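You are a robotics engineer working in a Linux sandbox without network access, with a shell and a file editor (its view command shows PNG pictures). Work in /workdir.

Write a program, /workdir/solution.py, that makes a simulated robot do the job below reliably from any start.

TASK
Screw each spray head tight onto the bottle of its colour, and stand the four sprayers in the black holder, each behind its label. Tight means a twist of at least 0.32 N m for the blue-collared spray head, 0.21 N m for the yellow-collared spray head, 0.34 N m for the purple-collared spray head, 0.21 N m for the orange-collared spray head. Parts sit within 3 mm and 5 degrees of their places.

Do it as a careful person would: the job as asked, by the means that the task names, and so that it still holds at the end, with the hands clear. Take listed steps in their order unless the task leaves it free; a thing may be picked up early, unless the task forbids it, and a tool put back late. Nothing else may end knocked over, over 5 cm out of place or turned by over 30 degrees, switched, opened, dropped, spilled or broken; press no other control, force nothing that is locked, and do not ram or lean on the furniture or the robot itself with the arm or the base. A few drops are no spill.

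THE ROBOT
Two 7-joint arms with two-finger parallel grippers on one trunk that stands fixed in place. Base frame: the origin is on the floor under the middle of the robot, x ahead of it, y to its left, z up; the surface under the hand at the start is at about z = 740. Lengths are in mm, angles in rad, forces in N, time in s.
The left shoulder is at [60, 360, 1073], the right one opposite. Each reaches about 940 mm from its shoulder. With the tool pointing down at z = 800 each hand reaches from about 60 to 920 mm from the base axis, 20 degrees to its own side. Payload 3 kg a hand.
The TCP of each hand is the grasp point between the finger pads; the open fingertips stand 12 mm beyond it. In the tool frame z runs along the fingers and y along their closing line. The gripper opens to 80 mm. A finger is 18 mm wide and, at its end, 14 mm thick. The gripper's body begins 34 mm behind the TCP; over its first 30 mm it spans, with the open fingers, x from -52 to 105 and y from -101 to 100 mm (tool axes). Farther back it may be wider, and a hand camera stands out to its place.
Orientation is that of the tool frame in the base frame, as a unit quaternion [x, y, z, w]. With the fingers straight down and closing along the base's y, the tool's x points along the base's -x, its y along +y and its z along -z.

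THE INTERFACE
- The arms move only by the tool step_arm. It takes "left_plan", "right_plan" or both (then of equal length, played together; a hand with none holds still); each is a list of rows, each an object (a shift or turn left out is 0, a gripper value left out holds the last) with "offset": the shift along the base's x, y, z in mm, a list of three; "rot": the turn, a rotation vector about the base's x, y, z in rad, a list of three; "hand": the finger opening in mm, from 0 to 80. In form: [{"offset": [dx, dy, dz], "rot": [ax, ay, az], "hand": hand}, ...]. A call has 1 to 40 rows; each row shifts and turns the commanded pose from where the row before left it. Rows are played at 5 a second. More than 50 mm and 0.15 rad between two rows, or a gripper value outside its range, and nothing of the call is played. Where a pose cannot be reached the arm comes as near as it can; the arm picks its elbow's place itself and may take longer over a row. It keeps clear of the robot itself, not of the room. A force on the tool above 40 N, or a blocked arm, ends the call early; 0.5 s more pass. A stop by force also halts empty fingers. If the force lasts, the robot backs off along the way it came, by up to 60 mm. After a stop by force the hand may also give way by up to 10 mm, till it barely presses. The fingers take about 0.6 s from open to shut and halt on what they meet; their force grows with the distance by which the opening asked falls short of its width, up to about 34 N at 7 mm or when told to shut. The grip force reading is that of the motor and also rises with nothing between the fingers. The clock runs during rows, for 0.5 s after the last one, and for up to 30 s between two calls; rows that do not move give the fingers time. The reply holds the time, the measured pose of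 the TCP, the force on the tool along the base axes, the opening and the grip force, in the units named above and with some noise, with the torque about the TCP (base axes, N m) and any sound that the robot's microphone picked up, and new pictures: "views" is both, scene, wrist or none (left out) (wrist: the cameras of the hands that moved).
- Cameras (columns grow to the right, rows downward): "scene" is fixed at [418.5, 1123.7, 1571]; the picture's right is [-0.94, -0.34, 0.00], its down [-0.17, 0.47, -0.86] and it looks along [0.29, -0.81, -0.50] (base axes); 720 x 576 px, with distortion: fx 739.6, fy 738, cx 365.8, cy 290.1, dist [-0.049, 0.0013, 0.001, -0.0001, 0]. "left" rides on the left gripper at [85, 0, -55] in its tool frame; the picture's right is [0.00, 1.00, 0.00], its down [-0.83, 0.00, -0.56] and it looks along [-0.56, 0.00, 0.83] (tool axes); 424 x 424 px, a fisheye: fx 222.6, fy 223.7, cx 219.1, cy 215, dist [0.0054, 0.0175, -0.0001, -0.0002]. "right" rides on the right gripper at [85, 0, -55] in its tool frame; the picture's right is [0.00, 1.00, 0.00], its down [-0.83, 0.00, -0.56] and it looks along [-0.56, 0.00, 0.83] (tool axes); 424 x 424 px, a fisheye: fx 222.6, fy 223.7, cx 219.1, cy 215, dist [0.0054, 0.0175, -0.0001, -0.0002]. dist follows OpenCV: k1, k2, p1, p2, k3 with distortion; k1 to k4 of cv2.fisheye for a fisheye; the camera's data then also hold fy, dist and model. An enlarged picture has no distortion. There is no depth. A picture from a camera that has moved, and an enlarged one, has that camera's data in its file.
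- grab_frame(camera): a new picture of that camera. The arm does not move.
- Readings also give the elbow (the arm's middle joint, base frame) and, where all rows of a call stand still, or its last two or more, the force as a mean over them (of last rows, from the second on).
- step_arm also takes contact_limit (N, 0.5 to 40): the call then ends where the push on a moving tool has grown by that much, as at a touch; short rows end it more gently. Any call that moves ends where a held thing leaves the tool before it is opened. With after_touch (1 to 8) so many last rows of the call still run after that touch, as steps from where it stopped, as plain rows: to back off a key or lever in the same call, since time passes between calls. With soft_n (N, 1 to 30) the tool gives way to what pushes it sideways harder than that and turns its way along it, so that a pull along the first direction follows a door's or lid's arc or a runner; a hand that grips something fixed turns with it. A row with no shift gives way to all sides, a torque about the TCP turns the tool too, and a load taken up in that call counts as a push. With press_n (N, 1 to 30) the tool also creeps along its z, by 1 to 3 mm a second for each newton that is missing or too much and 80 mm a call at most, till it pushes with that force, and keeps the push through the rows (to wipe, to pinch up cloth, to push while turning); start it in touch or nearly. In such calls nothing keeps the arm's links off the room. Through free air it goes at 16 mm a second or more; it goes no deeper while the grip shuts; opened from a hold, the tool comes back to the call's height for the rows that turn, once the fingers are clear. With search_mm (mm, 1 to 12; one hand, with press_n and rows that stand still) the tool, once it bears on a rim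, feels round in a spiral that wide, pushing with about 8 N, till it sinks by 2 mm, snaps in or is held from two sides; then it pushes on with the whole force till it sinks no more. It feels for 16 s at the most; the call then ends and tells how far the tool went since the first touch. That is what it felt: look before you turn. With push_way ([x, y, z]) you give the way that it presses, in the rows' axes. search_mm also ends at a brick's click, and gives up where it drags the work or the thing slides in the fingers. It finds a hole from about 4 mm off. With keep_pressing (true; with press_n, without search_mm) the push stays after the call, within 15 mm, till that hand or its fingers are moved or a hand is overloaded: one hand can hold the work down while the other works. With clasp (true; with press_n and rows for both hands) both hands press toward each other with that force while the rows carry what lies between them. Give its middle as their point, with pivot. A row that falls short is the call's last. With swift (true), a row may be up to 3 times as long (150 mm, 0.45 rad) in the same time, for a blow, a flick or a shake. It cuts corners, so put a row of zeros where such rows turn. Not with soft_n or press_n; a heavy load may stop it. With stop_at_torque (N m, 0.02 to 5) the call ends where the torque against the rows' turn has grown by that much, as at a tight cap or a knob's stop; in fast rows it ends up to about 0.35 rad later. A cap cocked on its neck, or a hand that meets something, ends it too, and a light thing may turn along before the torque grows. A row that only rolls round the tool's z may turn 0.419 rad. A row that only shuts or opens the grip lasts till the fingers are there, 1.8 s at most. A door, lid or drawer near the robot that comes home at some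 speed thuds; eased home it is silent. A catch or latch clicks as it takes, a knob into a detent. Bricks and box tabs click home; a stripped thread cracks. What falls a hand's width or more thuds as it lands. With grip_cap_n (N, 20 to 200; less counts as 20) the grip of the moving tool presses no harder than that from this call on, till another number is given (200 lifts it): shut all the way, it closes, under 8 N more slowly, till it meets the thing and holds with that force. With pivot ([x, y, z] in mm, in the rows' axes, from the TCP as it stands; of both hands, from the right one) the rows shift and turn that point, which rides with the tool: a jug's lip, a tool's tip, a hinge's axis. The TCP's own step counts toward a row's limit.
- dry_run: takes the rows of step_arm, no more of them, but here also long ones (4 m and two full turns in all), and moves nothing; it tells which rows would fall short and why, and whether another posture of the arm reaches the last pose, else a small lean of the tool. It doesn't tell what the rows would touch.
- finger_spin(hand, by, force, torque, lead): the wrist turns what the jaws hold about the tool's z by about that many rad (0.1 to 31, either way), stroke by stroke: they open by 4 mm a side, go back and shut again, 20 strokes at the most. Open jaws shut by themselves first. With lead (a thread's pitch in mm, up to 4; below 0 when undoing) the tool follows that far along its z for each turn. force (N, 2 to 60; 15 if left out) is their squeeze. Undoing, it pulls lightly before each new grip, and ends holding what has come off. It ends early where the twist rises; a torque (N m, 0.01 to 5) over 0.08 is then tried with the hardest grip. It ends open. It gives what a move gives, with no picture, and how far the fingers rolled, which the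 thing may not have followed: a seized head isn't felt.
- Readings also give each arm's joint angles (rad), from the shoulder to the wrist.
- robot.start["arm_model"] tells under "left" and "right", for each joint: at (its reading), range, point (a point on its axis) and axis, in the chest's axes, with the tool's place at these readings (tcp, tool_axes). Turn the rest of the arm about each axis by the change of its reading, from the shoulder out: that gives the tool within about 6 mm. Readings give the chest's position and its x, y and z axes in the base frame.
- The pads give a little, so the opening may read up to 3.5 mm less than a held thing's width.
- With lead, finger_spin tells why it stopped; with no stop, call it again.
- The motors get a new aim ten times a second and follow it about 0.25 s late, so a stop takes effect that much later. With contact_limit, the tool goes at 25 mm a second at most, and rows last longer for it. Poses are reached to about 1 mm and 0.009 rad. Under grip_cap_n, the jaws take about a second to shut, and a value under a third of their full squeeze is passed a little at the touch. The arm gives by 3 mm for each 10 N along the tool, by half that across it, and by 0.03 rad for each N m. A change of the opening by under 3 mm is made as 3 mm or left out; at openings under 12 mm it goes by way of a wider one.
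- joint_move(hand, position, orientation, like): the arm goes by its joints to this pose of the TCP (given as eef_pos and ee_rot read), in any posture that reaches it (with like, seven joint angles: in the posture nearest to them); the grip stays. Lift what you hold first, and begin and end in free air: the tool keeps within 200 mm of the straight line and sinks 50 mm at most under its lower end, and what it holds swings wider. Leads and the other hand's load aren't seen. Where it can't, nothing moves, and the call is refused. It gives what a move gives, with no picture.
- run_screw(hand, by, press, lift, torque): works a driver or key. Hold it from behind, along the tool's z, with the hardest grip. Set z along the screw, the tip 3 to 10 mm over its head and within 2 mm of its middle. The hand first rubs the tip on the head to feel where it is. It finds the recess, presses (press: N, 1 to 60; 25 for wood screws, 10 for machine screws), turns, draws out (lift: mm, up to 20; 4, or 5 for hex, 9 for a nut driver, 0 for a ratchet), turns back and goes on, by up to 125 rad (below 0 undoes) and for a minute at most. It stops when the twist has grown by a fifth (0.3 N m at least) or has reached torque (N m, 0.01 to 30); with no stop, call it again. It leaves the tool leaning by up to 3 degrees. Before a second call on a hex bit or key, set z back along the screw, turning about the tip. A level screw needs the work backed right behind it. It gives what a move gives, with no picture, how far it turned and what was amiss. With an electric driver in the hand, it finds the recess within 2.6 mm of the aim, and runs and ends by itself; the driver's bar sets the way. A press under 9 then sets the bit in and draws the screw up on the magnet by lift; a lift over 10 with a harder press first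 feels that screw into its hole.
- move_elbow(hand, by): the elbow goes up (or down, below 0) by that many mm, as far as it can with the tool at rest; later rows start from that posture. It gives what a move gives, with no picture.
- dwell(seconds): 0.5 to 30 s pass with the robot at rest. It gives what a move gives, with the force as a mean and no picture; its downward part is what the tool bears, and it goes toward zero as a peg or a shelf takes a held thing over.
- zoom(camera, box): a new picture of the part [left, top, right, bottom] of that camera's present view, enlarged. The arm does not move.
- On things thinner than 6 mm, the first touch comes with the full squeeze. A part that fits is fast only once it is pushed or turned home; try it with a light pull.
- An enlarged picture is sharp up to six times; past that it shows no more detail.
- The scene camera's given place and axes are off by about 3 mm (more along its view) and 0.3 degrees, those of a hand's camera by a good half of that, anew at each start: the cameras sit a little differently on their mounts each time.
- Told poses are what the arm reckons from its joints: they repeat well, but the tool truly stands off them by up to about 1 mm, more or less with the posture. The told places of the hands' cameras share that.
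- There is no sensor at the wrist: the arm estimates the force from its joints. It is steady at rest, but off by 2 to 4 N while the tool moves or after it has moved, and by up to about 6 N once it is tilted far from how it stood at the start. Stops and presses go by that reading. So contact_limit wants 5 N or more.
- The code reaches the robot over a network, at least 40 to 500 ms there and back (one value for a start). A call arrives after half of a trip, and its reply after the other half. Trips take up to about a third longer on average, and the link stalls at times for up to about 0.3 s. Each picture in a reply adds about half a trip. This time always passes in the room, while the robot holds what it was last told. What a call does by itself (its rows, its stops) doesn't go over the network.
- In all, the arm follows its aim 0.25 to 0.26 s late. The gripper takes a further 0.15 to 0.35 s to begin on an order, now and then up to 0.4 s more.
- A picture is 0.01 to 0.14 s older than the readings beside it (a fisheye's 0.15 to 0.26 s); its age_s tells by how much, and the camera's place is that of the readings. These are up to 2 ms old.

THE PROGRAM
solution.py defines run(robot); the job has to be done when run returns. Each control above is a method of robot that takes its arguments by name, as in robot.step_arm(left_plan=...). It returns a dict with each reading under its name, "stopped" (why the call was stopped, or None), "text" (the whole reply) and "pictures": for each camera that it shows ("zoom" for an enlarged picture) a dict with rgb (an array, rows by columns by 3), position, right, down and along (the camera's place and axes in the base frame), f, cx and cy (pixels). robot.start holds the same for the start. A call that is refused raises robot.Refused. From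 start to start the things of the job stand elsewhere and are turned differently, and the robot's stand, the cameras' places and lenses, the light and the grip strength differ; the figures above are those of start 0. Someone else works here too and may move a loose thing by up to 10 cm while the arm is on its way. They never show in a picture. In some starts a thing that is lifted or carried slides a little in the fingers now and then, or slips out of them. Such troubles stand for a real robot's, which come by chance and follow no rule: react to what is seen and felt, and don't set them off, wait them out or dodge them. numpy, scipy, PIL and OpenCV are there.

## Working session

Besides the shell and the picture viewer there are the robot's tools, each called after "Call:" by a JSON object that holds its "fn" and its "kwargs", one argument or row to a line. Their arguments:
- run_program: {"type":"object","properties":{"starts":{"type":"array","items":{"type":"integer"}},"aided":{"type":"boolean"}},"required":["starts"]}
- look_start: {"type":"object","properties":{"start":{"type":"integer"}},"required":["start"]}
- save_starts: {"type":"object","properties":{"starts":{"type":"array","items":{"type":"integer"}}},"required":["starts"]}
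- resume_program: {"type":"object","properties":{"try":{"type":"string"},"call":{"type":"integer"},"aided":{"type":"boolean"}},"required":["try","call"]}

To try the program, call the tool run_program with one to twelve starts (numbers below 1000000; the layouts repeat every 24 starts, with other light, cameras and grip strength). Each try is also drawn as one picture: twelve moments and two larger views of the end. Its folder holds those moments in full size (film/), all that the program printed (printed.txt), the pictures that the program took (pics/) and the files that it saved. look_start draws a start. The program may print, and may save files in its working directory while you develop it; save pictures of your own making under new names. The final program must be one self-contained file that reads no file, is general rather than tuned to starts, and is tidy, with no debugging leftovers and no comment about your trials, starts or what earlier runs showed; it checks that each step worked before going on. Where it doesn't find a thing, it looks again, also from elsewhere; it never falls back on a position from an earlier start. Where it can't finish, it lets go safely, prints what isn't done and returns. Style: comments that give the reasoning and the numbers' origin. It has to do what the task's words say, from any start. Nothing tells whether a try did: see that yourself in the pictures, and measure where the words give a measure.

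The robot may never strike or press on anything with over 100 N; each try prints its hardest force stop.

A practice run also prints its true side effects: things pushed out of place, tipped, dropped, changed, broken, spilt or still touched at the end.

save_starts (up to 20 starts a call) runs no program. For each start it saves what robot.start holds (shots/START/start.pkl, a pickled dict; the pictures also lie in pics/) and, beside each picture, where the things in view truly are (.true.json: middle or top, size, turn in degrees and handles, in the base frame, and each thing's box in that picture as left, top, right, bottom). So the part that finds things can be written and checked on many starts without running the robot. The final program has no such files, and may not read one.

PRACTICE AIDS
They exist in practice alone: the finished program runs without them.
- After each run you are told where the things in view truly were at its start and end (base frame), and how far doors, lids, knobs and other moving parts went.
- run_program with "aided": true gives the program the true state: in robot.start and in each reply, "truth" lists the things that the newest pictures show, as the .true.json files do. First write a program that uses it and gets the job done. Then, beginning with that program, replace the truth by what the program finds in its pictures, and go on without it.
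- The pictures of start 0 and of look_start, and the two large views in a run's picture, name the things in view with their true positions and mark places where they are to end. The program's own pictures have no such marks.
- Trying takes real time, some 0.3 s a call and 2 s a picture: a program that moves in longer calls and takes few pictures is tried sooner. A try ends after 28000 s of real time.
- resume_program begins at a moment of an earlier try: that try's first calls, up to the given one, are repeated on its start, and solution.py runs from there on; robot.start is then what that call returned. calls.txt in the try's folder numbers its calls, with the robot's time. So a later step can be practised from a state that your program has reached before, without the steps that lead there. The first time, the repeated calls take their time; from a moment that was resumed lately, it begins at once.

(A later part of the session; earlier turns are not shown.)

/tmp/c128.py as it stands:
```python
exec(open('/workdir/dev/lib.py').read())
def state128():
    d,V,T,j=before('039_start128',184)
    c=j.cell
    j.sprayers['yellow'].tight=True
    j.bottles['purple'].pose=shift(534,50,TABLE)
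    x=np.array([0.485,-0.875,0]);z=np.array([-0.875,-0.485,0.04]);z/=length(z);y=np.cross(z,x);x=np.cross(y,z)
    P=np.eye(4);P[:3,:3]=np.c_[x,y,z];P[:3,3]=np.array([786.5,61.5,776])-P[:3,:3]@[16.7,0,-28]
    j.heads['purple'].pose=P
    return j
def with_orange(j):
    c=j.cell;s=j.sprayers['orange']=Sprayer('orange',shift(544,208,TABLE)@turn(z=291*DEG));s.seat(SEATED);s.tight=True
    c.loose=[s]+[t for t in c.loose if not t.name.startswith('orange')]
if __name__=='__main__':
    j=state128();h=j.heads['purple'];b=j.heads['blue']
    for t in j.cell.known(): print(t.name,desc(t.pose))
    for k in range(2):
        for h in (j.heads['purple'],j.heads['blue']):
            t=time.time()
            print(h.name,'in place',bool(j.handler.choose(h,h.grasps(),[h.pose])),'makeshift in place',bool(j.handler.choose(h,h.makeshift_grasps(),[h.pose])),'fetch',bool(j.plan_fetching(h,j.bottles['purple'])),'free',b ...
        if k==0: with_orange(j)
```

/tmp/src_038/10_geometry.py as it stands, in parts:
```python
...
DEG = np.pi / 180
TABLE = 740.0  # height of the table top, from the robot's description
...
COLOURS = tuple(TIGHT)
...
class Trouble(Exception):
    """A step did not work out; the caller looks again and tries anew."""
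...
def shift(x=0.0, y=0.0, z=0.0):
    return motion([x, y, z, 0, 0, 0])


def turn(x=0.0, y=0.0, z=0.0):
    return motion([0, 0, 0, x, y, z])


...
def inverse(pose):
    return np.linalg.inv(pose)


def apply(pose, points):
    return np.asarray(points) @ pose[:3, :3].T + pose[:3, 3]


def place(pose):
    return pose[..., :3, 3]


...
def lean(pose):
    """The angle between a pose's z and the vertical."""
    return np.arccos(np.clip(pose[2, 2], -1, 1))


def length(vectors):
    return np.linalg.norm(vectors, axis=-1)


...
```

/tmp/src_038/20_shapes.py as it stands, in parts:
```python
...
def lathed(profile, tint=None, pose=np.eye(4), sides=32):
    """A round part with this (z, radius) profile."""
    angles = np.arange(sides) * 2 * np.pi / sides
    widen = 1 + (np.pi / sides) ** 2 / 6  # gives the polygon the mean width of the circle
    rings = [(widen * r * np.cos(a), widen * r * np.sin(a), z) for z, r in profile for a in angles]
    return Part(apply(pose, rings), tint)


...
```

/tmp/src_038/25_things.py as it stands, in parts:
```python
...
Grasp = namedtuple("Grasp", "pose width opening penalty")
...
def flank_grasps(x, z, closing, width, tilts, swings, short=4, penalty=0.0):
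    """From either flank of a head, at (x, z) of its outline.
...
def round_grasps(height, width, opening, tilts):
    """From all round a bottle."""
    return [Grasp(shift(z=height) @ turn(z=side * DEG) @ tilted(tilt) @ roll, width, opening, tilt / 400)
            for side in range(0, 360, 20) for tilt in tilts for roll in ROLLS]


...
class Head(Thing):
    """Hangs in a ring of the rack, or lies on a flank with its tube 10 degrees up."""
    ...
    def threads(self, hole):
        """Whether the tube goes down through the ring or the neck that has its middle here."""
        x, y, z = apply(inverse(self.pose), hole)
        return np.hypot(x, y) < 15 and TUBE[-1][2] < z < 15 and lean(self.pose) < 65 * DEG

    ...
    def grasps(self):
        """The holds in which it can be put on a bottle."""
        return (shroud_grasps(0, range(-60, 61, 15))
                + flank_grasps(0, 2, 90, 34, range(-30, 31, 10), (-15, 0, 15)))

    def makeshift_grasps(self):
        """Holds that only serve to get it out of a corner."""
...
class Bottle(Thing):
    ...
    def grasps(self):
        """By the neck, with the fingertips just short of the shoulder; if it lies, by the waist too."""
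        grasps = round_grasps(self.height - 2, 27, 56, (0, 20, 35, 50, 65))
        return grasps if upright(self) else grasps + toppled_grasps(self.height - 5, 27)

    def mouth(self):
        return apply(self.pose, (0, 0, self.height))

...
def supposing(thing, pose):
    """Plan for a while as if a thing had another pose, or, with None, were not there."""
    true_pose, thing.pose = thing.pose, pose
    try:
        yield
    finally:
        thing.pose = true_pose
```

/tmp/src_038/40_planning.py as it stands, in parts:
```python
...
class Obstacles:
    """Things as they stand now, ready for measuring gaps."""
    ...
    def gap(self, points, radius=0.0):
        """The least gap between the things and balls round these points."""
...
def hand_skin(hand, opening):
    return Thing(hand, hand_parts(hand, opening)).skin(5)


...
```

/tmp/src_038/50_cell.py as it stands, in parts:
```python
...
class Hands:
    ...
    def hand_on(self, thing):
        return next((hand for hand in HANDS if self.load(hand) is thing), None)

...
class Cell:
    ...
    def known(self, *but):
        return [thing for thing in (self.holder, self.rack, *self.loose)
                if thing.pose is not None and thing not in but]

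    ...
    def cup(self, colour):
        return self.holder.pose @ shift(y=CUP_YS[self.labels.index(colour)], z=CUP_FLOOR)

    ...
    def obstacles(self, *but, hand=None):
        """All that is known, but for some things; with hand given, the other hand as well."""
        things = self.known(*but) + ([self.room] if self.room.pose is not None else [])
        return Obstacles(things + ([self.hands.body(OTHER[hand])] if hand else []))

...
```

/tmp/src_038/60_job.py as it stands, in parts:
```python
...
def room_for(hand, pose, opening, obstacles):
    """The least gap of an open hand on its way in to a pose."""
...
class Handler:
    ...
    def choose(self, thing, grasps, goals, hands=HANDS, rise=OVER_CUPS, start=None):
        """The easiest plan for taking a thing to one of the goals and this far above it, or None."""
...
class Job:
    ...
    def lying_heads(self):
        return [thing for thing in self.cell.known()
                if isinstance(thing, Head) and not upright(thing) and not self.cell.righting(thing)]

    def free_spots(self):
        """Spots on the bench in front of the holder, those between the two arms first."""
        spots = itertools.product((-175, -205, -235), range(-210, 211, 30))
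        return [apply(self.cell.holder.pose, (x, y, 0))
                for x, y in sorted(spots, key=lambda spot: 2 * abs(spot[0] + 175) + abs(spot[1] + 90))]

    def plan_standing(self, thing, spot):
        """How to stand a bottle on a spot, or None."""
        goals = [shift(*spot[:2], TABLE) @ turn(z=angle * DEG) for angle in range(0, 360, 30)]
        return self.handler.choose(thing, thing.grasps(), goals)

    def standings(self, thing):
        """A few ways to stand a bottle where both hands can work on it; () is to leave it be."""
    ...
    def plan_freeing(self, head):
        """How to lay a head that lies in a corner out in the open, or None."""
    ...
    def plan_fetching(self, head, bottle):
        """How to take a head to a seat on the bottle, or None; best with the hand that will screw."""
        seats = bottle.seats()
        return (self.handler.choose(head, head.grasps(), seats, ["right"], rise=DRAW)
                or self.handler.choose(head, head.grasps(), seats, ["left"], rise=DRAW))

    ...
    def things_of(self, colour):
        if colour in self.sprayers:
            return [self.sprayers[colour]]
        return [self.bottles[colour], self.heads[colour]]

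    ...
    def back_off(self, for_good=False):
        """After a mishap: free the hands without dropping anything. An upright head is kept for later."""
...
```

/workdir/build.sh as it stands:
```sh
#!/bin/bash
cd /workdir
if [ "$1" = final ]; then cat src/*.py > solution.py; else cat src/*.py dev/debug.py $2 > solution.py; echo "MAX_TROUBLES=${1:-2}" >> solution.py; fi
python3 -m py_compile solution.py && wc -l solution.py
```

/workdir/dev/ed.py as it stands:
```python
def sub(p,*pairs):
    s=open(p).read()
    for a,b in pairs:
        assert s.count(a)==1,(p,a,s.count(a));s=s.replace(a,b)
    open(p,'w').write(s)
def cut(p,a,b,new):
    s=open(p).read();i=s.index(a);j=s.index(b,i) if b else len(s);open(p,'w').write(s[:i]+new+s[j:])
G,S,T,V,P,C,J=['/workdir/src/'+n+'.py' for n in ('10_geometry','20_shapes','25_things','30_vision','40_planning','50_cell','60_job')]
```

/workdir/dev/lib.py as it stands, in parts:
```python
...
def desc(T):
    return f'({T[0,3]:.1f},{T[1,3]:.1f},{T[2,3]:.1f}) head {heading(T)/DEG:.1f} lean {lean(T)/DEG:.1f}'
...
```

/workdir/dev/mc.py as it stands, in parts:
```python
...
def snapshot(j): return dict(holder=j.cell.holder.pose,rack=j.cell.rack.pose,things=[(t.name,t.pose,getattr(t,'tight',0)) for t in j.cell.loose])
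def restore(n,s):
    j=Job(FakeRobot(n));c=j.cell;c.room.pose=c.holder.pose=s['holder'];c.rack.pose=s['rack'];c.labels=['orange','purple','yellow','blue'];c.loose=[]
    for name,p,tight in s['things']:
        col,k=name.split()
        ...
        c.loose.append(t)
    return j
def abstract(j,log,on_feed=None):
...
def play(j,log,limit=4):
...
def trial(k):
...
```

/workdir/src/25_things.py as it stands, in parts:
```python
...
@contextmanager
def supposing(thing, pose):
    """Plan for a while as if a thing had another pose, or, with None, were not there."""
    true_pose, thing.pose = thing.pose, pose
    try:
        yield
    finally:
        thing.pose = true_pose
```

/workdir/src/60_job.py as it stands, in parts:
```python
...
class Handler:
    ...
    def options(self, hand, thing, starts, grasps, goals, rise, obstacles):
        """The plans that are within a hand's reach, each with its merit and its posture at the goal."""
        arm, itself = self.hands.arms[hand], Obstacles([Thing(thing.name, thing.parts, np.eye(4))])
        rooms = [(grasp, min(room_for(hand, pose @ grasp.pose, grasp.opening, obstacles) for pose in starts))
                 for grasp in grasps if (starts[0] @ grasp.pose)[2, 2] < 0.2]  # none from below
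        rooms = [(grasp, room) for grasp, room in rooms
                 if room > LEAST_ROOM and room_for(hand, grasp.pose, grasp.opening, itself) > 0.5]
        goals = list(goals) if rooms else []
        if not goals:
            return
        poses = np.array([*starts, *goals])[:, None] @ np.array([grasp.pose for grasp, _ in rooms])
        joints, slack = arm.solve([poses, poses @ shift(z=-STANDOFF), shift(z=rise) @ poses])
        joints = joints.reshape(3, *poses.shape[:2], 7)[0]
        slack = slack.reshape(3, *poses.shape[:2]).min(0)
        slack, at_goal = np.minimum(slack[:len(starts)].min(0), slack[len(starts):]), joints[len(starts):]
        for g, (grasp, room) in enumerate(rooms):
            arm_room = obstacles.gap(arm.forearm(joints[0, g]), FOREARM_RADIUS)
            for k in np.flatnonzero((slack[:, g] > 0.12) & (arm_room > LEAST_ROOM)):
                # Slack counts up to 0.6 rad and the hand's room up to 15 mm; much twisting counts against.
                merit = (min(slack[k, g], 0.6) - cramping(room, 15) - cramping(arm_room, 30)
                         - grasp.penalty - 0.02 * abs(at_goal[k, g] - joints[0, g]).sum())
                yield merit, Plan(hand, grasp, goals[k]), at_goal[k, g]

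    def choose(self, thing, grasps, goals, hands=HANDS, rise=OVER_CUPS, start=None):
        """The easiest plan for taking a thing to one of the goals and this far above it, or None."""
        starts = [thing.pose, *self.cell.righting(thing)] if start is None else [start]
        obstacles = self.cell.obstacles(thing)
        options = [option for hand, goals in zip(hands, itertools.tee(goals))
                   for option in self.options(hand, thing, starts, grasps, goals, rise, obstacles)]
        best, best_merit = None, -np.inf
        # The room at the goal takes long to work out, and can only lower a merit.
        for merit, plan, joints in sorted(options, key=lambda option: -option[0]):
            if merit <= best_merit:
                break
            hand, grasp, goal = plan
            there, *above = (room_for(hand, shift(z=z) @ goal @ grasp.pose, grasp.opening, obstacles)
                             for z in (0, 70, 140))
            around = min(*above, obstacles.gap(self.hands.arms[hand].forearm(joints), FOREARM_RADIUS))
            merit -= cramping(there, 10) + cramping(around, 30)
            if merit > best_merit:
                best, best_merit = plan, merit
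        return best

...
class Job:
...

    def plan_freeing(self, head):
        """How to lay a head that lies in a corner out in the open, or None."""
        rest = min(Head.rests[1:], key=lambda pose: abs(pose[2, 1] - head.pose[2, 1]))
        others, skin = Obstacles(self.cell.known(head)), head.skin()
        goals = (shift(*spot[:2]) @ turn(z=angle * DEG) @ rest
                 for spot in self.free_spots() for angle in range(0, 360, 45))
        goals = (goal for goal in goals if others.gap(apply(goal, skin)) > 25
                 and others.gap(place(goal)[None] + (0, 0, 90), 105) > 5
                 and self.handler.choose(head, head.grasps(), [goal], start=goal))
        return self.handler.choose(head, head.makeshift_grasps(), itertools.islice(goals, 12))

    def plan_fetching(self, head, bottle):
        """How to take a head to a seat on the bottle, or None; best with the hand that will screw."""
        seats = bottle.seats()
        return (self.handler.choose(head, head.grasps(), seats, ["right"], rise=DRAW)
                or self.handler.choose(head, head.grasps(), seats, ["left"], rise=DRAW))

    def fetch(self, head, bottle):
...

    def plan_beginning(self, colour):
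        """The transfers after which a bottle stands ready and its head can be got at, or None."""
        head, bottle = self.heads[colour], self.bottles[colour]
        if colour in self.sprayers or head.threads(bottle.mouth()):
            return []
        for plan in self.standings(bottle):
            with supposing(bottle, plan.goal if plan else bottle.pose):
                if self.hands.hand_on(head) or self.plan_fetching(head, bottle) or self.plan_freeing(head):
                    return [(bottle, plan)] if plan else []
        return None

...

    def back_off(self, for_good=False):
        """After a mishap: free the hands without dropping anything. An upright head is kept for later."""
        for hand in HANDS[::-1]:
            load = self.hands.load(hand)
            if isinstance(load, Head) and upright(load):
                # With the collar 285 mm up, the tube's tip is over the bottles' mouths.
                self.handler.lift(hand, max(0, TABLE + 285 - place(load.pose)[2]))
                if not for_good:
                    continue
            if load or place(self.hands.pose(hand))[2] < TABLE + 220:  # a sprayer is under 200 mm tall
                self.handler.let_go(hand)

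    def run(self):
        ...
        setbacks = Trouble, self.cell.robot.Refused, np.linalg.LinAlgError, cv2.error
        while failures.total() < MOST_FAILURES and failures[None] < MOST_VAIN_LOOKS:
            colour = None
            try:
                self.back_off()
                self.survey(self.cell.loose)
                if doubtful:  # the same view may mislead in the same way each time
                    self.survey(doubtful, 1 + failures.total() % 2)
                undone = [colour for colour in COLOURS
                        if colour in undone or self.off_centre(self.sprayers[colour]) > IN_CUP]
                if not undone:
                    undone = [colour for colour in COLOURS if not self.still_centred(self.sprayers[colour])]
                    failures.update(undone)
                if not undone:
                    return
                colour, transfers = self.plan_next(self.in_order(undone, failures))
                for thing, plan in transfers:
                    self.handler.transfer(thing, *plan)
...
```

```bash
cd /workdir && cat > /tmp/e.py <<'EOF'
exec(open('/workdir/dev/ed.py').read())
s=open(J).read()
a=s.index('    def plan_freeing(self, head):');b=s.index('    def plan_fetching')
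s=s[:a]+'''    def plan_freeing(self, head):
        """How to lay a head that lies in a corner out in the open, or None."""
        if not self.handler.choose(head, head.makeshift_grasps(), [head.pose]):
            return None
        rest = min(Head.rests[1:], key=lambda pose: abs(pose[2, 1] - head.pose[2, 1]))
        others, skin = Obstacles(self.cell.known(head)), head.skin()
        # Those spots come first over which the palm, 204 mm wide, can turn all the way round.
        spots = sorted(self.free_spots(), key=lambda spot: others.gap(spot[None] + (0, 0, 90), 105) < 5)
        goals = (shift(*spot[:2]) @ turn(z=angle * DEG) @ rest
                 for spot in spots for angle in range(0, 360, 45))
        goals = (goal for goal in goals if others.gap(apply(goal, skin)) > 25
                 and self.handler.choose(head, head.grasps(), [goal], start=goal))
        plans = (self.handler.choose(head, head.makeshift_grasps(), list(itertools.islice(goals, 12)))
                 for _ in range(3))
        return next(filter(None, plans), None)

'''+s[b:]
a=s.index('    def plan_beginning(self, colour):');b=s.index('    def back_off(')
s=s[:a]+'''    def cup_is_free(self, colour):
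        others = Obstacles(self.cell.known(self.cell.holder, *self.things_of(colour)))
        return others.gap(apply(self.cell.cup(colour), self.bottles[colour].skin())) > 0

    def fetchable(self, head, bottle):
        """Whether a head can be taken to the bottle, if need be by way of an open spot."""
        if self.plan_fetching(head, bottle):
            return True
        freeing = self.plan_freeing(head)
        if not freeing:
            return False
        with supposing({head: freeing.goal}):
            return bool(self.plan_fetching(head, bottle))

    def plan_beginning(self, colour):
        """The transfers after which a bottle stands ready and its head can be got at, or None."""
        head, bottle = self.heads[colour], self.bottles[colour]
        held = self.hands.hand_on(head)
        if not held and not self.cup_is_free(colour):
            return None
        if colour in self.sprayers or head.threads(bottle.mouth()):
            return []
        with supposing({bottle: None}):  # this saves trying one place for the bottle after another
            if head in self.lying_heads() and not self.handler.choose(
                    head, head.grasps() + head.makeshift_grasps(), [head.pose]):
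                return None
        for plan in self.standings(bottle):
            with supposing({bottle: plan.goal} if plan else {}):
                if held or self.fetchable(head, bottle):
                    return [(bottle, plan)] if plan else []
        return None

    def plan_making_way(self, colour, things):
        """Like plan_beginning, but with these other bottles set aside first."""
        with supposing(dict.fromkeys(things)):
            transfers = self.plan_beginning(colour)
        if transfers is None or not things:
            return transfers
        thing, others = things[0], self.cell.obstacles()
        spots = apply(self.cell.holder.pose,
                      [(x, y, 0) for x in range(-240, 130, 40) for y in range(280, -200, -40)])
        # Far from the place of work, with a finger's room round the bottle and a nozzle's round its top.
        spots = [spot for spot in sorted(spots, key=lambda spot: -length(spot - self.free_spots()[0]))
                 if others.gap(spot + lathed([(20, 60), (180, 65)]).skin(8)) > 0]
        for plan in filter(None, (self.plan_standing(thing, spot) for spot in spots[:18:3])):
            with supposing({thing: plan.goal}):
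                transfers = self.plan_making_way(colour, things[1:])
            if transfers is not None:
                return [(thing, plan), *transfers]
        return None

    def plan_next(self, colours):
        """The colour on which work can begin with the least set aside, and the transfers for that."""
        for count, colour in itertools.product(range(len(COLOURS)), colours):
            others = [thing for thing in self.cell.known(*self.things_of(colour))[::-1]
                      if isinstance(thing, (Bottle, Sprayer))]
            for things in itertools.combinations(others, count):
                transfers = self.plan_making_way(colour, things)
                if transfers is not None:
                    return colour, transfers
        raise Trouble("none of the remaining things is found and within reach")

'''+s[b:]
open(J,'w').write(s)
sub(J,('''        goals = list(goals) if rooms else []
        if not goals:
            return
''','''        if not rooms or not goals:
            return
'''),('''        options = [option for hand, goals in zip(hands, itertools.tee(goals))
''','''        options = [option for hand in hands
'''))
sub(T,('''def supposing(thing, pose):
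    """Plan for a while as if a thing had another pose, or, with None, were not there."""
    true_pose, thing.pose = thing.pose, pose
    try:
        yield
    finally:
        thing.pose = true_pose
''','''def supposing(poses):
    """Plan for a while as if things had other poses, or, with None, were not there."""
    true_poses = {thing: thing.pose for thing in poses}
    try:
        for thing, pose in poses.items():
            thing.pose = pose
        yield
    finally:
        for thing, pose in true_poses.items():
            thing.pose = pose
'''))
sub(J,('''                undone = [colour for colour in COLOURS
                        if colour''','''                undone = [colour for colour in COLOURS
                          if colour'''))
EOF
python3 /tmp/e.py; grep -n "supposing" src/*.py dev/*.py; cat > /tmp/c128d.py <<'EOF'
__name__='x'
exec(open('/workdir/dev/mc.py').read())
src=open('/tmp/c128.py').read();exec(src[src.index('def state128'):])
def f(k):
    j=state128()
    if k: with_orange(j)
    s=snapshot(j);j=restore(8,s);log=[];abstract(j,log);t=time.time()
    done=['yellow'];pn,mk=j.plan_next,j.make
    j.plan_next=lambda *a:(done[-1],[]) if done else pn(*a)
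    j.make=lambda c:done.pop() if done else mk(c)
    return play(j,log),round(time.time()-t),' '.join(log)
for o in Pool(2).imap(f,range(2)): print(o)
EOF
OMP_NUM_THREADS=1 timeout 570 python3 /tmp/c128d.py
```

```text
src/25_things.py:147:def supposing(poses):
src/60_job.py:628:        with supposing({head: freeing.goal}):
src/60_job.py:639:        with supposing({bottle: None}):  # this saves trying one place for the bottle after another
src/60_job.py:644:            with supposing({bottle: plan.goal} if plan else {}):
src/60_job.py:651:        with supposing(dict.fromkeys(things)):
src/60_job.py:662:            with supposing({thing: plan.goal}):
```

```bash
cd /workdir && cat > /tmp/c128e.py <<'EOF'
__name__='x'
exec(open('/workdir/dev/mc.py').read())
src=open('/tmp/c128.py').read();exec(src[src.index('def state128'):])
import cProfile,pstats,signal
j=state128();j=restore(8,snapshot(j))
def tr(name):
    g=getattr(j,name)
    def f(*a):
        t=time.time();r=g(*a);print(name,[getattr(x,'name',x) if not isinstance(x,tuple) else [y.name for y in x] for x in a],r is not None and r is not False,f'{time.time()-t:.1f}',flush=True);return r
    setattr(j,name,f)
for n in ('plan_freeing','plan_fetching','plan_beginning','plan_making_way'): tr(n)
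def h(*a): raise KeyboardInterrupt
signal.signal(signal.SIGALRM,h);signal.alarm(200)
p=cProfile.Profile();p.enable()
try:
    c,T=j.plan_next(['purple','blue','orange']);print(c,[(a.name,p.hand,desc(p.goal)) for a,p in T])
except KeyboardInterrupt: pass
p.disable();pstats.Stats(p).sort_stats('cumtime').print_stats(22)
EOF
OMP_NUM_THREADS=1 python3 /tmp/c128e.py | cut -c1-150
```

```text
plan_fetching ['purple head', 'purple bottle'] False 0.1
plan_freeing ['purple head'] False 20.1
plan_fetching ['purple head', 'purple bottle'] False 0.1
plan_freeing ['purple head'] False 21.2
plan_fetching ['purple head', 'purple bottle'] False 0.1
plan_freeing ['purple head'] False 20.5
plan_fetching ['purple head', 'purple bottle'] False 0.1
plan_freeing ['purple head'] False 20.5
plan_fetching ['purple head', 'purple bottle'] False 0.1
plan_freeing ['purple head'] False 19.6
plan_fetching ['purple head', 'purple bottle'] False 0.1
plan_freeing ['purple head'] False 20.4
plan_beginning ['purple'] False 139.3
plan_making_way ['purple', []] False 139.3
plan_beginning ['blue'] False 0.9
plan_making_way ['blue', []] False 0.9
plan_beginning ['orange'] False 0.1
plan_making_way ['orange', []] False 0.1
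plan_fetching ['purple head', 'purple bottle'] False 0.1
plan_freeing ['purple head'] False 16.5
plan_fetching ['purple head', 'purple bottle'] False 0.1
plan_freeing ['purple head'] False 17.7
plan_fetching ['purple head', 'purple bottle'] False 0.1
         63217369 function calls (62594187 primitive calls) in 199.972 seconds

   Ordered by: cumulative time
   List reduced from 248 to 22 due to restriction <22>

   ncalls  tottime  percall  cumtime  percall filename:lineno(function)
     26/4    0.001    0.000  340.274   85.068 /tmp/c128e.py:8(f)
        9    0.000    0.000  217.007   24.112 /workdir/src/60_job.py:621(fetchable)
        4    0.000    0.000  200.000   50.000 /workdir/src/60_job.py:649(plan_making_way)
        4    0.001    0.000  200.000   50.000 /workdir/src/60_job.py:631(plan_beginning)
      479    0.123    0.000  197.172    0.412 /workdir/src/60_job.py:60(choose)
       35    0.011    0.000  176.751    5.050 /workdir/src/60_job.py:330(<genexpr>)
        9    0.003    0.000  174.305   19.367 /workdir/src/60_job.py:318(plan_freeing)
       43    0.000    0.000  166.153    3.864 {built-in method builtins.next}
    30401    0.627    0.000  149.867    0.005 /workdir/src/60_job.py:38(options)
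   125953    0.904    0.000  148.912    0.001 /workdir/src/60_job.py:16(room_for)
297270/297269   22.475    0.000  131.383    0.000 /workdir/src/40_planning.py:96(gap)
1113896/490737    0.270    0.000   97.578    0.000 {built-in method builtins.min}
   171496    0.164    0.000   97.421    0.001 /workdir/src/60_job.py:41(<genexpr>)
      326    0.023    0.000   91.001    0.279 /workdir/src/60_job.py:328(<genexpr>)
  4255544   50.424    0.000   58.402    0.000 /workdir/src/40_planning.py:115(within)
    39171    0.135    0.000   42.019    0.001 /workdir/src/60_job.py:72(<genexpr>)
   714034   24.182    0.000   37.918    0.000 /workdir/src/20_shapes.py:20(distance)
      794    3.452    0.004   36.265    0.046 /workdir/src/40_planning.py:38(solve)
 10181481   25.549    0.000   25.549    0.000 {method 'reduce' of 'numpy.ufunc' objects}
       11    0.000    0.000   20.313    1.847 /workdir/src/60_job.py:300(standings)
        9    0.000    0.000   19.936    2.215 /workdir/src/60_job.py:307(<genexpr>)
        6    0.004    0.001   18.811    3.135 /workdir/src/60_job.py:295(plan_standing)
```

```bash
cd /workdir && cat > /tmp/c128f.py <<'EOF'
__name__='x'
exec(open('/workdir/dev/mc.py').read())
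src=open('/tmp/c128.py').read();exec(src[src.index('def state128'):])
j=state128();j=restore(8,snapshot(j));head=j.heads['purple']
rest = min(Head.rests[1:], key=lambda pose: abs(pose[2, 1] - head.pose[2, 1]))
ob=j.cell.obstacles(head)
for g in head.makeshift_grasps():
    p=j.handler.choose(head,[g],[head.pose])
    if p: print(p.hand,g.width,place(g.pose).round(),g.pose[:3,2].round(2),'room',round(room_for(p.hand,head.pose@g.pose,g.opening,ob),1),'over table',(apply(rest@g.pose,hand_skin(p.hand,g.opening))[:,2].min()-TABLE).round(1))
EOF
OMP_NUM_THREADS=1 python3 /tmp/c128f.py | cut -c1-150
```

```text
right 60 [17.  7. 31.] [-0.41 -0.9  -0.16] room 4.0 over table -10.0
right 60 [17.  7. 31.] [-0.41 -0.9  -0.16] room 3.9 over table -10.0
right 60 [16.  8. 31.] [-0.28 -0.95 -0.17] room 4.3 over table -9.1
right 60 [16.  8. 31.] [-0.28 -0.95 -0.17] room 4.2 over table -9.1
left 60 [15.  8. 31.] [-0.14 -0.98 -0.17] room 4.2 over table -8.0
right 60 [15.  8. 31.] [-0.14 -0.98 -0.17] room 4.2 over table -8.0
left 60 [14.  8. 30.] [ 0. -1. -0.] room 2.8 over table 1.0
right 60 [14.  8. 30.] [ 0. -1. -0.] room 2.8 over table 1.0
left 60 [14.  8. 31.] [ 0.   -0.98 -0.17] room 4.0 over table -6.9
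right 60 [14.  8. 31.] [ 0.   -0.98 -0.17] room 4.0 over table -6.9
left 60 [13.  8. 31.] [ 0.14 -0.98 -0.17] room 3.9 over table -8.0
right 60 [13.  8. 31.] [ 0.14 -0.98 -0.17] room 3.9 over table -8.0
left 60 [12.  8. 31.] [ 0.28 -0.95 -0.17] room 4.0 over table -9.1
right 60 [12.  8. 31.] [ 0.28 -0.95 -0.17] room 4.0 over table -9.1
right 58 [-10.   7.  30.] [-0.41 -0.9  -0.16] room 5.9 over table -9.5
right 58 [-10.   7.  30.] [-0.41 -0.9  -0.16] room 5.9 over table -9.5
right 58 [-11.   8.  30.] [-0.28 -0.95 -0.17] room 6.8 over table -8.6
right 58 [-11.   8.  30.] [-0.28 -0.95 -0.17] room 6.8 over table -8.6
left 58 [-12.   8.  30.] [-0.14 -0.98 -0.17] room 8.0 over table -7.5
right 58 [-12.   8.  30.] [-0.14 -0.98 -0.17] room 8.0 over table -7.5
left 58 [-13.   8.  29.] [ 0. -1. -0.] room 2.8 over table 1.4
right 58 [-13.   8.  29.] [ 0. -1. -0.] room 2.8 over table 1.4
left 58 [-13.   8.  30.] [ 0.   -0.98 -0.17] room 9.2 over table -6.4
right 58 [-13.   8.  30.] [ 0.   -0.98 -0.17] room 9.2 over table -6.4
left 58 [-14.   8.  30.] [ 0.14 -0.98 -0.17] room 8.0 over table -7.5
right 58 [-14.   8.  30.] [ 0.14 -0.98 -0.17] room 8.0 over table -7.5
right 58 [-15.   8.  30.] [ 0.28 -0.95 -0.17] room 3.6 over table -8.6
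```

```bash
cd /workdir && cat > /tmp/e.py <<'EOF'
exec(open('/workdir/dev/ed.py').read())
s=open(J).read()
a=s.index('    def plan_freeing(self, head):');b=s.index('    def plan_fetching')
s=s[:a]+'''    def plan_freeing(self, head):
        """How to lay a head that lies in a corner out in the open, or None."""
        rest = min(Head.rests[1:], key=lambda pose: abs(pose[2, 1] - head.pose[2, 1]))
        others, skin = Obstacles(self.cell.known(head)), head.skin()
        # Those spots come first over which the palm, 204 mm wide, can turn all the way round.
        spots = sorted(self.free_spots(), key=lambda spot: others.gap(spot[None] + (0, 0, 90), 105) < 5)
        goals = (shift(*spot[:2]) @ turn(z=angle * DEG) @ rest
                 for spot in spots for angle in range(0, 360, 45))
        goals = (goal for goal in goals if others.gap(apply(goal, skin)) > 25
                 and self.handler.choose(head, head.grasps(), [goal], start=goal))
        # It may also be let go of with its tube level, and rock into its rest from there.
        level = turn(x=-np.sign(rest[2, 1]) * 10 * DEG)
        goals = (pose for goal in itertools.islice(goals, 12) for pose in (goal, goal @ level))
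        return self.handler.choose(head, head.makeshift_grasps(), goals)

'''+s[b:]
open(J,'w').write(s)
sub(J,('''        if not rooms or not goals:
            return
''','''        goals = list(goals) if rooms else []
        if not goals:
            return
'''),('''        options = [option for hand in hands
''','''        options = [option for hand, goals in zip(hands, itertools.tee(goals))
'''))
EOF
python3 /tmp/e.py; OMP_NUM_THREADS=1 timeout 570 python3 -u /tmp/c128d.py
```

```text
(no output)
```

```bash
cd /workdir && sed -i 's/signal.alarm(200)/signal.alarm(300)/; s/^p=cProfile.Profile();p.enable()//; s/^p.disable.*//' /tmp/c128e.py && OMP_NUM_THREADS=1 python3 /tmp/c128e.py | cut -c1-150; pgrep -fa c128d
```

```text
plan_fetching ['purple head', 'purple bottle'] False 0.1
plan_freeing ['purple head'] True 4.6
plan_fetching ['purple head', 'purple bottle'] False 0.1
plan_fetching ['purple head', 'purple bottle'] False 0.1
plan_freeing ['purple head'] True 4.5
plan_fetching ['purple head', 'purple bottle'] False 0.2
plan_fetching ['purple head', 'purple bottle'] False 0.1
plan_freeing ['purple head'] True 4.0
plan_fetching ['purple head', 'purple bottle'] True 0.4
plan_beginning ['purple'] True 22.0
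plan_making_way ['purple', []] True 22.0
purple [('purple bottle', 'right', '(534.0,21.6,740.0) head 0.0 lean 0.0')]
```

```bash
cd /workdir && cat > /tmp/c128d.py <<'EOF'
__name__='x'
exec(open('/workdir/dev/mc.py').read())
src=open('/tmp/c128.py').read();exec(src[src.index('def state128'):])
def f(k):
    j=state128()
    if k: with_orange(j)
    s=snapshot(j);j=restore(8,s);log=[];abstract(j,log);t=time.time()
    done=['yellow'];pn,mk=j.plan_next,j.make
    j.plan_next=lambda *a:(done[-1],[]) if done else pn(*a)
    j.make=lambda c:done.pop() if done else mk(c)
    F=open(f'/tmp/d{k}.txt','w')
    def tr(name):
        g=getattr(j,name)
        def f(*a):
            t=time.time();r=g(*a);F.write(f"{name} {[getattr(x,'name',x) if not isinstance(x,tuple) else [y.name for y in x] for x in a]} {r is not None and r is not False} {time.time()-t:.1f} {log[-3:] if name=='plan_making_way' else ''}\n");F.flush();return r
        setattr(j,name,f)
    for n in ('plan_freeing','plan_beginning','plan_making_way'): tr(n)
    return play(j,log),round(time.time()-t),' '.join(log)
for o in Pool(2).imap_unordered(f,range(2)): print(o,flush=True)
EOF
OMP_NUM_THREADS=1 timeout 240 python3 /tmp/c128d.py; head -50 /tmp/d0.txt; echo; head -40 /tmp/d1.txt
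```

```text
head: cannot open '/tmp/d0.txt' for reading: No such file or directory
head: cannot open '/tmp/d1.txt' for reading: No such file or directory
```

```bash
cd /workdir && sed -i "s/^def f(k):/__name__='__main__'\ndef f(k):/" /tmp/c128d.py && sed -i "s/^for o in Pool(2).*/print(f(int(sys.argv[1])))/" /tmp/c128d.py; for k in 0 1; do OMP_NUM_THREADS=1 timeout 400 python3 /tmp/c128d.py $k & done; wait; head -30 /tmp/d0.txt; echo; head -30 /tmp/d1.txt
```

```text
(True, 44, 'pBr[-235,-90] pHr[-205,60] p-on p-cup oBl[-205,60] o-on bHr[-175,-120] o-cup bBl[-235,120] b-on b-cup')
(True, 53, 'ySl[120,280] pBr[-175,-180] pHr[-175,-30] p-on p-cup y-cup bHr[-175,-90] o-cup bBl[-235,120] b-on b-cup')
plan_beginning ['blue'] False 2.0 
plan_making_way ['blue', []] False 2.0 []
plan_freeing ['purple head'] True 5.2 
plan_freeing ['purple head'] True 5.2 
plan_freeing ['purple head'] True 4.6 
plan_beginning ['purple'] True 23.3 
plan_making_way ['purple', []] True 23.3 []
plan_freeing ['purple head'] True 4.5 
plan_beginning ['blue'] False 0.7 
plan_making_way ['blue', []] False 0.7 ['pHr[-205,60]', 'p-on', 'p-cup']
plan_beginning ['orange'] True 3.2 
plan_making_way ['orange', []] True 3.2 ['pHr[-205,60]', 'p-on', 'p-cup']
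plan_freeing ['blue head'] True 3.3 
plan_beginning ['blue'] True 5.1 
plan_making_way ['blue', []] True 5.1 ['o-on', 'bHr[-175,-120]', 'o-cup']

plan_beginning ['orange'] False 0.1 
plan_making_way ['orange', []] False 0.1 []
plan_beginning ['blue'] False 2.0 
plan_making_way ['blue', []] False 2.0 []
plan_beginning ['purple'] False 2.1 
plan_making_way ['purple', []] False 2.1 []
plan_beginning ['orange'] False 0.0 
plan_making_way ['orange', ['purple bottle']] False 0.0 []
plan_beginning ['orange'] False 0.0 
plan_making_way ['orange', ['blue bottle']] False 0.0 []
plan_beginning ['orange'] False 0.0 
plan_making_way ['orange', ['yellow sprayer']] False 0.0 []
plan_beginning ['blue'] False 0.7 
plan_making_way ['blue', ['purple bottle']] False 0.7 []
plan_beginning ['blue'] False 0.7 
plan_making_way ['blue', ['yellow sprayer']] False 0.7 []
plan_beginning ['blue'] False 0.7 
plan_making_way ['blue', ['orange sprayer']] False 0.7 []
plan_beginning ['purple'] False 1.9 
plan_making_way ['purple', ['blue bottle']] False 1.9 []
plan_freeing ['purple head'] True 6.5 
plan_beginning ['purple'] True 11.0 
plan_freeing ['purple head'] True 6.7 
plan_beginning ['purple'] True 11.1 
plan_making_way ['purple', []] True 11.1 []
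plan_making_way ['purple', ['yellow sprayer']] True 28.5 []
plan_freeing ['purple head'] True 6.4 
plan_beginning ['yellow'] True 0.1 
plan_making_way ['yellow', []] True 0.1 ['pHr[-175,-30]', 'p-on', 'p-cup']
plan_beginning ['orange'] True 0.0 
```

```bash
cd /workdir && cat > /tmp/m4.py <<'EOF'
__name__='x'
exec(open('/workdir/dev/mc.py').read())
__name__='__main__'
def op(G,o): return [g._replace(opening=o) for g in G]
def tube(ds,o): return op(sum((flank_grasps(x,z,c+d,3.5,range(-60,61,15),(-20,0,20)) for d in ds for x,z,c in ((0.4,-30,89),(0.7,-55,89),(2,-80,85),(4,-105,85))),[]),o)
F=dict(
 nozzle=flank_grasps(60,50,0,14,range(-60,61,15),(-30,-15,0,15,30),short=6),
 noz25=op(sum((flank_grasps(60,50,d,14,range(-60,61,15),(-15,0,15),short=6) for d in (-25,25,-50,50)),[]),28),
 tube20=tube((-20,20),20),tube40=tube((-40,40),28),tube60=tube((-60,60),46),
 tubesteep=sum((flank_grasps(x,z,c,3.5,(-75,-68,68,75),(-20,0,20)) for x,z,c in ((2,-80,85),(4,-105,85))),[]),
 collar25=op(sum((flank_grasps(0,2,90+d,34,range(-30,31,10),(-15,0,15)) for d in (-25,25)),[]),46),
 trig25=op(sum((flank_grasps(56,-4,64+d,5.5,range(-42,43,12),(-8,0,8)) for d in (-25,25)),[]),24),
)
def f(k):
    j,n,col=trial(k);h=j.heads[col];o=f'{k} L{n} {desc(inverse(j.cell.holder.pose)@h.pose)} zdir {h.pose[:2,2].round(2)}'
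    for t in j.cell.loose:
        if t is not h: t.pose=None
    return o+' '+' '.join(n for n,g in F.items() if j.handler.choose(h,g,[h.pose]))
K=[13,39,68,86,93,99,110,123,139,190,192,237,261,262,265,266,273,286,288,289,290,295,298,337,338,345,360,402,433,440,444,447,457,471,473,481,487]
for o in Pool(2).imap(f,K):
    if o: print(o,flush=True)
EOF
time OMP_NUM_THREADS=1 timeout 570 python3 /tmp/m4.py
```

```text
13 L21 (-50.7,-273.5,18.5) head 157.8 lean 100.0 zdir [0.37 0.91] trig25
39 L23 (-88.5,-276.1,18.5) head -151.5 lean 100.0 zdir [-0.47  0.87] 
68 L11 (4.1,-256.3,18.5) head -43.9 lean 100.0 zdir [0.68 0.71] 
86 L22 (143.1,-219.5,18.5) head 107.0 lean 100.0 zdir [-0.94 -0.29] 
93 L22 (122.7,-149.3,18.5) head 16.3 lean 100.0 zdir [-0.28  0.95] 
99 L22 (-106.8,-258.9,18.5) head -149.3 lean 100.0 zdir [-0.5   0.85] collar25
110 L14 (53.9,-239.0,18.5) head -101.0 lean 100.0 zdir [ 0.97 -0.19] tube20 tube40 tube60
123 L0 (89.3,-284.2,18.5) head 63.3 lean 100.0 zdir [ 0.88 -0.44] tube20 tube40 tube60
139 L10 (-107.3,-273.8,18.5) head -18.1 lean 100.0 zdir [0.31 0.94] tube20
190 L7 (-26.2,-269.0,18.5) head -33.4 lean 100.0 zdir [0.54 0.82] 
192 L19 (-143.4,-273.9,18.5) head -140.3 lean 100.0 zdir [-0.63  0.76] 
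237 L18 (-55.0,-270.9,18.5) head 156.5 lean 100.0 zdir [0.39 0.9 ] tube40 trig25
261 L11 (134.0,-212.6,18.5) head -45.3 lean 100.0 zdir [0.7  0.69] tube20 tube40 tube60
262 L17 (114.2,-240.8,18.5) head 3.9 lean 100.0 zdir [ 0.07 -0.98] tube20 tube40 tube60
265 L17 (128.8,-145.9,18.5) head -78.1 lean 100.0 zdir [-0.96 -0.2 ] 
266 L9 (61.1,-158.3,18.5) head 29.3 lean 100.0 zdir [ 0.48 -0.86] 
273 L3 (113.0,-300.0,18.5) head 145.2 lean 100.0 zdir [0.56 0.81] 
286 L7 (113.5,-327.9,18.5) head -5.9 lean 100.0 zdir [0.1  0.98] 
288 L5 (-42.3,-260.5,18.5) head -129.5 lean 100.0 zdir [-0.76  0.63] 
289 L15 (4.2,-364.4,18.5) head -38.2 lean 100.0 zdir [-0.61 -0.77] 
290 L6 (26.1,-364.6,18.5) head -159.3 lean 100.0 zdir [ 0.35 -0.92] tube20
295 L4 (-44.7,-257.0,18.5) head 74.2 lean 100.0 zdir [-0.95  0.27] tube60
298 L11 (132.5,-52.6,18.5) head -90.4 lean 100.0 zdir [-0.98  0.01] trig25
337 L7 (107.8,-312.3,18.5) head -107.7 lean 100.0 zdir [ 0.94 -0.3 ] 
338 L12 (-147.8,-281.6,18.5) head 177.9 lean 100.0 zdir [0.04 0.98] tube20 tube40 trig25
345 L7 (-155.6,-262.4,18.5) head -131.1 lean 100.0 zdir [-0.74  0.65] 
360 L21 (-197.6,-358.4,18.5) head -38.5 lean 100.0 zdir [-0.61 -0.77] tube20 tube40 tube60 collar25 trig25
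402 L17 (118.1,-251.5,18.5) head 85.0 lean 100.0 zdir [-0.98  0.09] 
433 L6 (-30.4,-351.5,18.5) head 152.0 lean 100.0 zdir [-0.46 -0.87] tube20 tube40 tube60
440 L3 (-71.4,-263.7,18.5) head -159.1 lean 100.0 zdir [-0.35  0.92] 
444 L16 (-91.6,-257.9,18.5) head -28.5 lean 100.0 zdir [0.47 0.87] 
447 L11 (112.7,-230.1,18.5) head -88.4 lean 100.0 zdir [0.98 0.03] tube20 tube40 tube60
457 L6 (-160.0,-264.6,18.5) head -4.6 lean 100.0 zdir [0.08 0.98] tube20 tube40
471 L6 (-43.0,-259.6,18.5) head -12.9 lean 100.0 zdir [0.22 0.96] tube20
473 L7 (113.3,56.7,18.5) head 39.2 lean 100.0 zdir [-0.62  0.76] 
481 L13 (-112.2,-265.3,18.5) head -139.9 lean 100.0 zdir [-0.63  0.75] 
487 L13 (-112.0,-267.7,18.5) head 149.1 lean 100.0 zdir [0.51 0.85] tube40 trig25
real	0m41.840s
user	1m21.578s
sys	0m0.187s
```

```bash
cd /workdir && export OMP_NUM_THREADS=1 OPENBLAS_NUM_THREADS=1; python3 dev/mc.py nominal > /tmp/nom1.txt 2>&1;  python3 dev/mc.py "range(160)" > /tmp/mc1.txt 2>&1; grep -v "^[0-9]* True [0-9]*s \(.B.\[-175,-90\] .-on .-cup *\)*$" /tmp/nom1.txt; grep -c ^ok /tmp/mc1.txt; grep -v ^ok /tmp/mc1.txt | cut -c1-200
```

```text
Still running in the background as job /tmp/bash_jobs.1000/398ed16660d4 (pid 11043).
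```

```bash
cat /tmp/bash_jobs.1000/398ed16660d4/stdout; cd /workdir; ./build.sh 9
```

```text
1 True 25s bBr[-235,-120] bHr[-205,-30] b-on b-cup yBr[-175,-90] y-on y-cup oBr[-175,-90] o-on o-cup pBl[-175,-90] p-on p-cup
2 True 21s yBl[-205,30] y-on y-cup bBl[-175,60] b-on b-cup oBl[-235,120] o-on pHr[-175,-120] o-cup pBl[-235,120] p-on p-cup
8 True 20s yBl[-235,-60] y-on y-cup pBl[-235,-90] p-on p-cup oBl[-175,60] o-on bHr[-205,-150] o-cup bBl[-235,120] b-on b-cup
10 True 23s yBl[-175,0] yHl[-235,-150] y-on y-cup oBl[-175,-90] o-on o-cup bBl[-175,-90] b-on b-cup pBl[-175,-90] p-on p-cup
11 True 25s yBl[-235,-30] yHr[-175,-180] y-on y-cup oBl[-175,-90] o-on o-cup bBl[-175,-90] b-on b-cup pBl[-175,-90] p-on p-cup
12 True 24s bBr[-235,-150] bHr[-235,180] b-on b-cup yBr[-175,-90] y-on y-cup oBr[-175,-90] o-on o-cup pBl[-175,-90] p-on p-cup
17 True 9s y-on y-cup oBl[-175,-90] o-on o-cup pBl[-175,-90] p-on p-cup bBl[-175,-90] b-on b-cup
21 True 24s yBl[-235,30] yHr[-175,-120] y-on y-cup oBl[-175,-90] o-on o-cup bBl[-175,-90] b-on b-cup pBl[-175,-90] p-on p-cup
151
FAIL 13 L21 blue done2 [-51, -274, 19] a158 13s pBl[-175,120] p-on p-cup !none of the remaining things is fou !none of the remaining things is fou
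FAIL 39 L23 orange done1 [-89, -276, 19] a-151 15s bBl[-235,120] b-on b-cup pBl[-235,120] p-on p-cup !none of the remaining things is fou !none of the remaining things is fou
FAIL 68 L11 blue done2 [4, -256, 18] a-44 14s pBl[-175,120] p-on p-cup !none of the remaining things is fou !none of the remaining things is fou
FAIL 86 L22 blue done3 [143, -219, 18] a107 18s !none of the remaining things is fou !none of the remaining things is fou
FAIL 93 L22 blue done3 [123, -149, 18] a16 12s !none of the remaining things is fou !none of the remaining things is fou
FAIL 99 L22 blue done3 [-107, -259, 18] a-149 10s !none of the remaining things is fou !none of the remaining things is fou
FAIL 110 L14 orange done1 [54, -239, 18] a-101 17s bBl[-175,90] b-on b-cup pBl[-175,90] p-on p-cup !none of the remaining things is fou !none of the remaining things is fou
FAIL 123 L0 orange done1 [89, -284, 18] a63 20s bBl[-175,60] b-on b-cup pBl[-175,60] p-on p-cup !none of the remaining things is fou !none of the remaining things is fou
FAIL 139 L10 blue done2 [-107, -274, 18] a-18 13s pBl[-175,120] p-on p-cup !none of the remaining things is fou !none of the remaining things is fou
2275 solution.py
```

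```bash
cd /workdir && ./build.sh final && cat > /tmp/m5.py <<'EOF'
__name__='x'
exec(open('/workdir/dev/mc.py').read())
__name__='__main__'
def plan_raking(self, head):
    middle = apply(head.pose, (8, 0, 28))
    x, y, _ = self.free_spots()[0] - middle
    others, top = Obstacles(self.cell.known(head)), head.skin()
    top = top[top[:, 2] > 0]
    for angle in np.arctan2(y, x) + np.array(sorted(range(-100, 101, 20), key=abs)) * DEG:
        way = shift(*middle[:2], TABLE + 22) @ turn(z=angle)
        if min(others.gap(apply(shift(*d * way[:2, 0], 6) @ head.pose, top)) for d in (20, 40)) < 0: continue
        for back in (35, 50, 65, 80):
            pushes = [Grasp(inverse(head.pose) @ way @ shift(-back) @ grasp.pose, 0, 0, grasp.penalty) for grasp in round_grasps(0, 0, 0, (0, 20, 40, 55))]
            plan = self.handler.choose(head, pushes, [shift(*55 * way[:3, 0]) @ head.pose])
            if plan: return plan,f'{plan.hand[0]}{angle/DEG:.0f}/{back}/t{180-lean(head.pose@plan.grasp.pose)/DEG:.0f}',shift(*40 * way[:3, 0]) @ head.pose
def f(k):
    j,n,col=trial(k);h=j.heads[col];o=f'{k} L{n} {desc(inverse(j.cell.holder.pose)@h.pose)} zdir {h.pose[:2,2].round(2)}';t0=time.time()
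    for t in j.cell.loose:
        if t is not h: t.pose=None
    for i in range(5):
        p=plan_raking(j,h)
        if not p: return o+f' STUCK {time.time()-t0:.0f}s'
        h.pose=p[2];o+=' '+p[1]
        if j.handler.choose(h,h.grasps()+h.makeshift_grasps(),[h.pose]): return o+f' OK {time.time()-t0:.0f}s'
    return o+' ENDLESS'
K=[13,39,68,86,93,99,110,123,139,190,192,237,261,262,265,266,273,286,288,289,290,295,298,337,338,345,360,402,433,440,444,447,457,471,473,481,487]
for o in Pool(2).imap(f,K):
    if o: print(o,flush=True)
EOF
time OMP_NUM_THREADS=1 timeout 570 python3 /tmp/m5.py
```

```text
2180 solution.py
13 L21 (-50.7,-273.5,18.5) head 157.8 lean 100.0 zdir [0.37 0.91] r169/50/t20 OK 3s
39 L23 (-88.5,-276.1,18.5) head -151.5 lean 100.0 zdir [-0.47  0.87] l172/50/t20 OK 6s
68 L11 (4.1,-256.3,18.5) head -43.9 lean 100.0 zdir [0.68 0.71] r203/65/t20 r175/80/t20 r208/65/t20 STUCK 15s
86 L22 (143.1,-219.5,18.5) head 107.0 lean 100.0 zdir [-0.94 -0.29] STUCK 7s
93 L22 (122.7,-149.3,18.5) head 16.3 lean 100.0 zdir [-0.28  0.95] STUCK 10s
99 L22 (-106.8,-258.9,18.5) head -149.3 lean 100.0 zdir [-0.5   0.85] l168/50/t20 OK 5s
110 L14 (53.9,-239.0,18.5) head -101.0 lean 100.0 zdir [ 0.97 -0.19] STUCK 4s
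123 L0 (89.3,-284.2,18.5) head 63.3 lean 100.0 zdir [ 0.88 -0.44] STUCK 4s
139 L10 (-107.3,-273.8,18.5) head -18.1 lean 100.0 zdir [0.31 0.94] r198/80/t0 OK 4s
190 L7 (-26.2,-269.0,18.5) head -33.4 lean 100.0 zdir [0.54 0.82] r177/80/t20 r210/65/t20 OK 5s
192 L19 (-143.4,-273.9,18.5) head -140.3 lean 100.0 zdir [-0.63  0.76] l33/65/t20 OK 4s
237 L18 (-55.0,-270.9,18.5) head 156.5 lean 100.0 zdir [0.39 0.9 ] r169/65/t20 OK 2s
261 L11 (134.0,-212.6,18.5) head -45.3 lean 100.0 zdir [0.7  0.69] STUCK 7s
262 L17 (114.2,-240.8,18.5) head 3.9 lean 100.0 zdir [ 0.07 -0.98] STUCK 5s
265 L17 (128.8,-145.9,18.5) head -78.1 lean 100.0 zdir [-0.96 -0.2 ] STUCK 7s
266 L9 (61.1,-158.3,18.5) head 29.3 lean 100.0 zdir [ 0.48 -0.86] r261/50/t20 OK 5s
273 L3 (113.0,-300.0,18.5) head 145.2 lean 100.0 zdir [0.56 0.81] STUCK 5s
286 L7 (113.5,-327.9,18.5) head -5.9 lean 100.0 zdir [0.1  0.98] STUCK 4s
288 L5 (-42.3,-260.5,18.5) head -129.5 lean 100.0 zdir [-0.76  0.63] r204/80/t0 STUCK 11s
289 L15 (4.2,-364.4,18.5) head -38.2 lean 100.0 zdir [-0.61 -0.77] STUCK 7s
290 L6 (26.1,-364.6,18.5) head -159.3 lean 100.0 zdir [ 0.35 -0.92] STUCK 7s
295 L4 (-44.7,-257.0,18.5) head 74.2 lean 100.0 zdir [-0.95  0.27] r185/65/t0 OK 1s
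298 L11 (132.5,-52.6,18.5) head -90.4 lean 100.0 zdir [-0.98  0.01] STUCK 9s
337 L7 (107.8,-312.3,18.5) head -107.7 lean 100.0 zdir [ 0.94 -0.3 ] STUCK 5s
338 L12 (-147.8,-281.6,18.5) head 177.9 lean 100.0 zdir [0.04 0.98] r157/50/t55 OK 5s
345 L7 (-155.6,-262.4,18.5) head -131.1 lean 100.0 zdir [-0.74  0.65] r48/65/t55 OK 3s
360 L21 (-197.6,-358.4,18.5) head -38.5 lean 100.0 zdir [-0.61 -0.77] r44/50/t0 r29/80/t20 OK 4s
402 L17 (118.1,-251.5,18.5) head 85.0 lean 100.0 zdir [-0.98  0.09] STUCK 7s
433 L6 (-30.4,-351.5,18.5) head 152.0 lean 100.0 zdir [-0.46 -0.87] STUCK 7s
440 L3 (-71.4,-263.7,18.5) head -159.1 lean 100.0 zdir [-0.35  0.92] r180/50/t20 OK 4s
444 L16 (-91.6,-257.9,18.5) head -28.5 lean 100.0 zdir [0.47 0.87] r165/80/t20 OK 2s
447 L11 (112.7,-230.1,18.5) head -88.4 lean 100.0 zdir [0.98 0.03] STUCK 7s
457 L6 (-160.0,-264.6,18.5) head -4.6 lean 100.0 zdir [0.08 0.98] r40/65/t55 OK 5s
471 L6 (-43.0,-259.6,18.5) head -12.9 lean 100.0 zdir [0.22 0.96] r195/80/t0 r205/65/t0 OK 6s
473 L7 (113.3,56.7,18.5) head 39.2 lean 100.0 zdir [-0.62  0.76] l-68/80/t20 STUCK 15s
481 L13 (-112.2,-265.3,18.5) head -139.9 lean 100.0 zdir [-0.63  0.75] r24/80/t55 r158/65/t20 OK 10s
487 L13 (-112.0,-267.7,18.5) head 149.1 lean 100.0 zdir [0.51 0.85] r155/50/t20 OK 3s
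real	1m53.894s
user	3m42.486s
sys	0m0.178s
```

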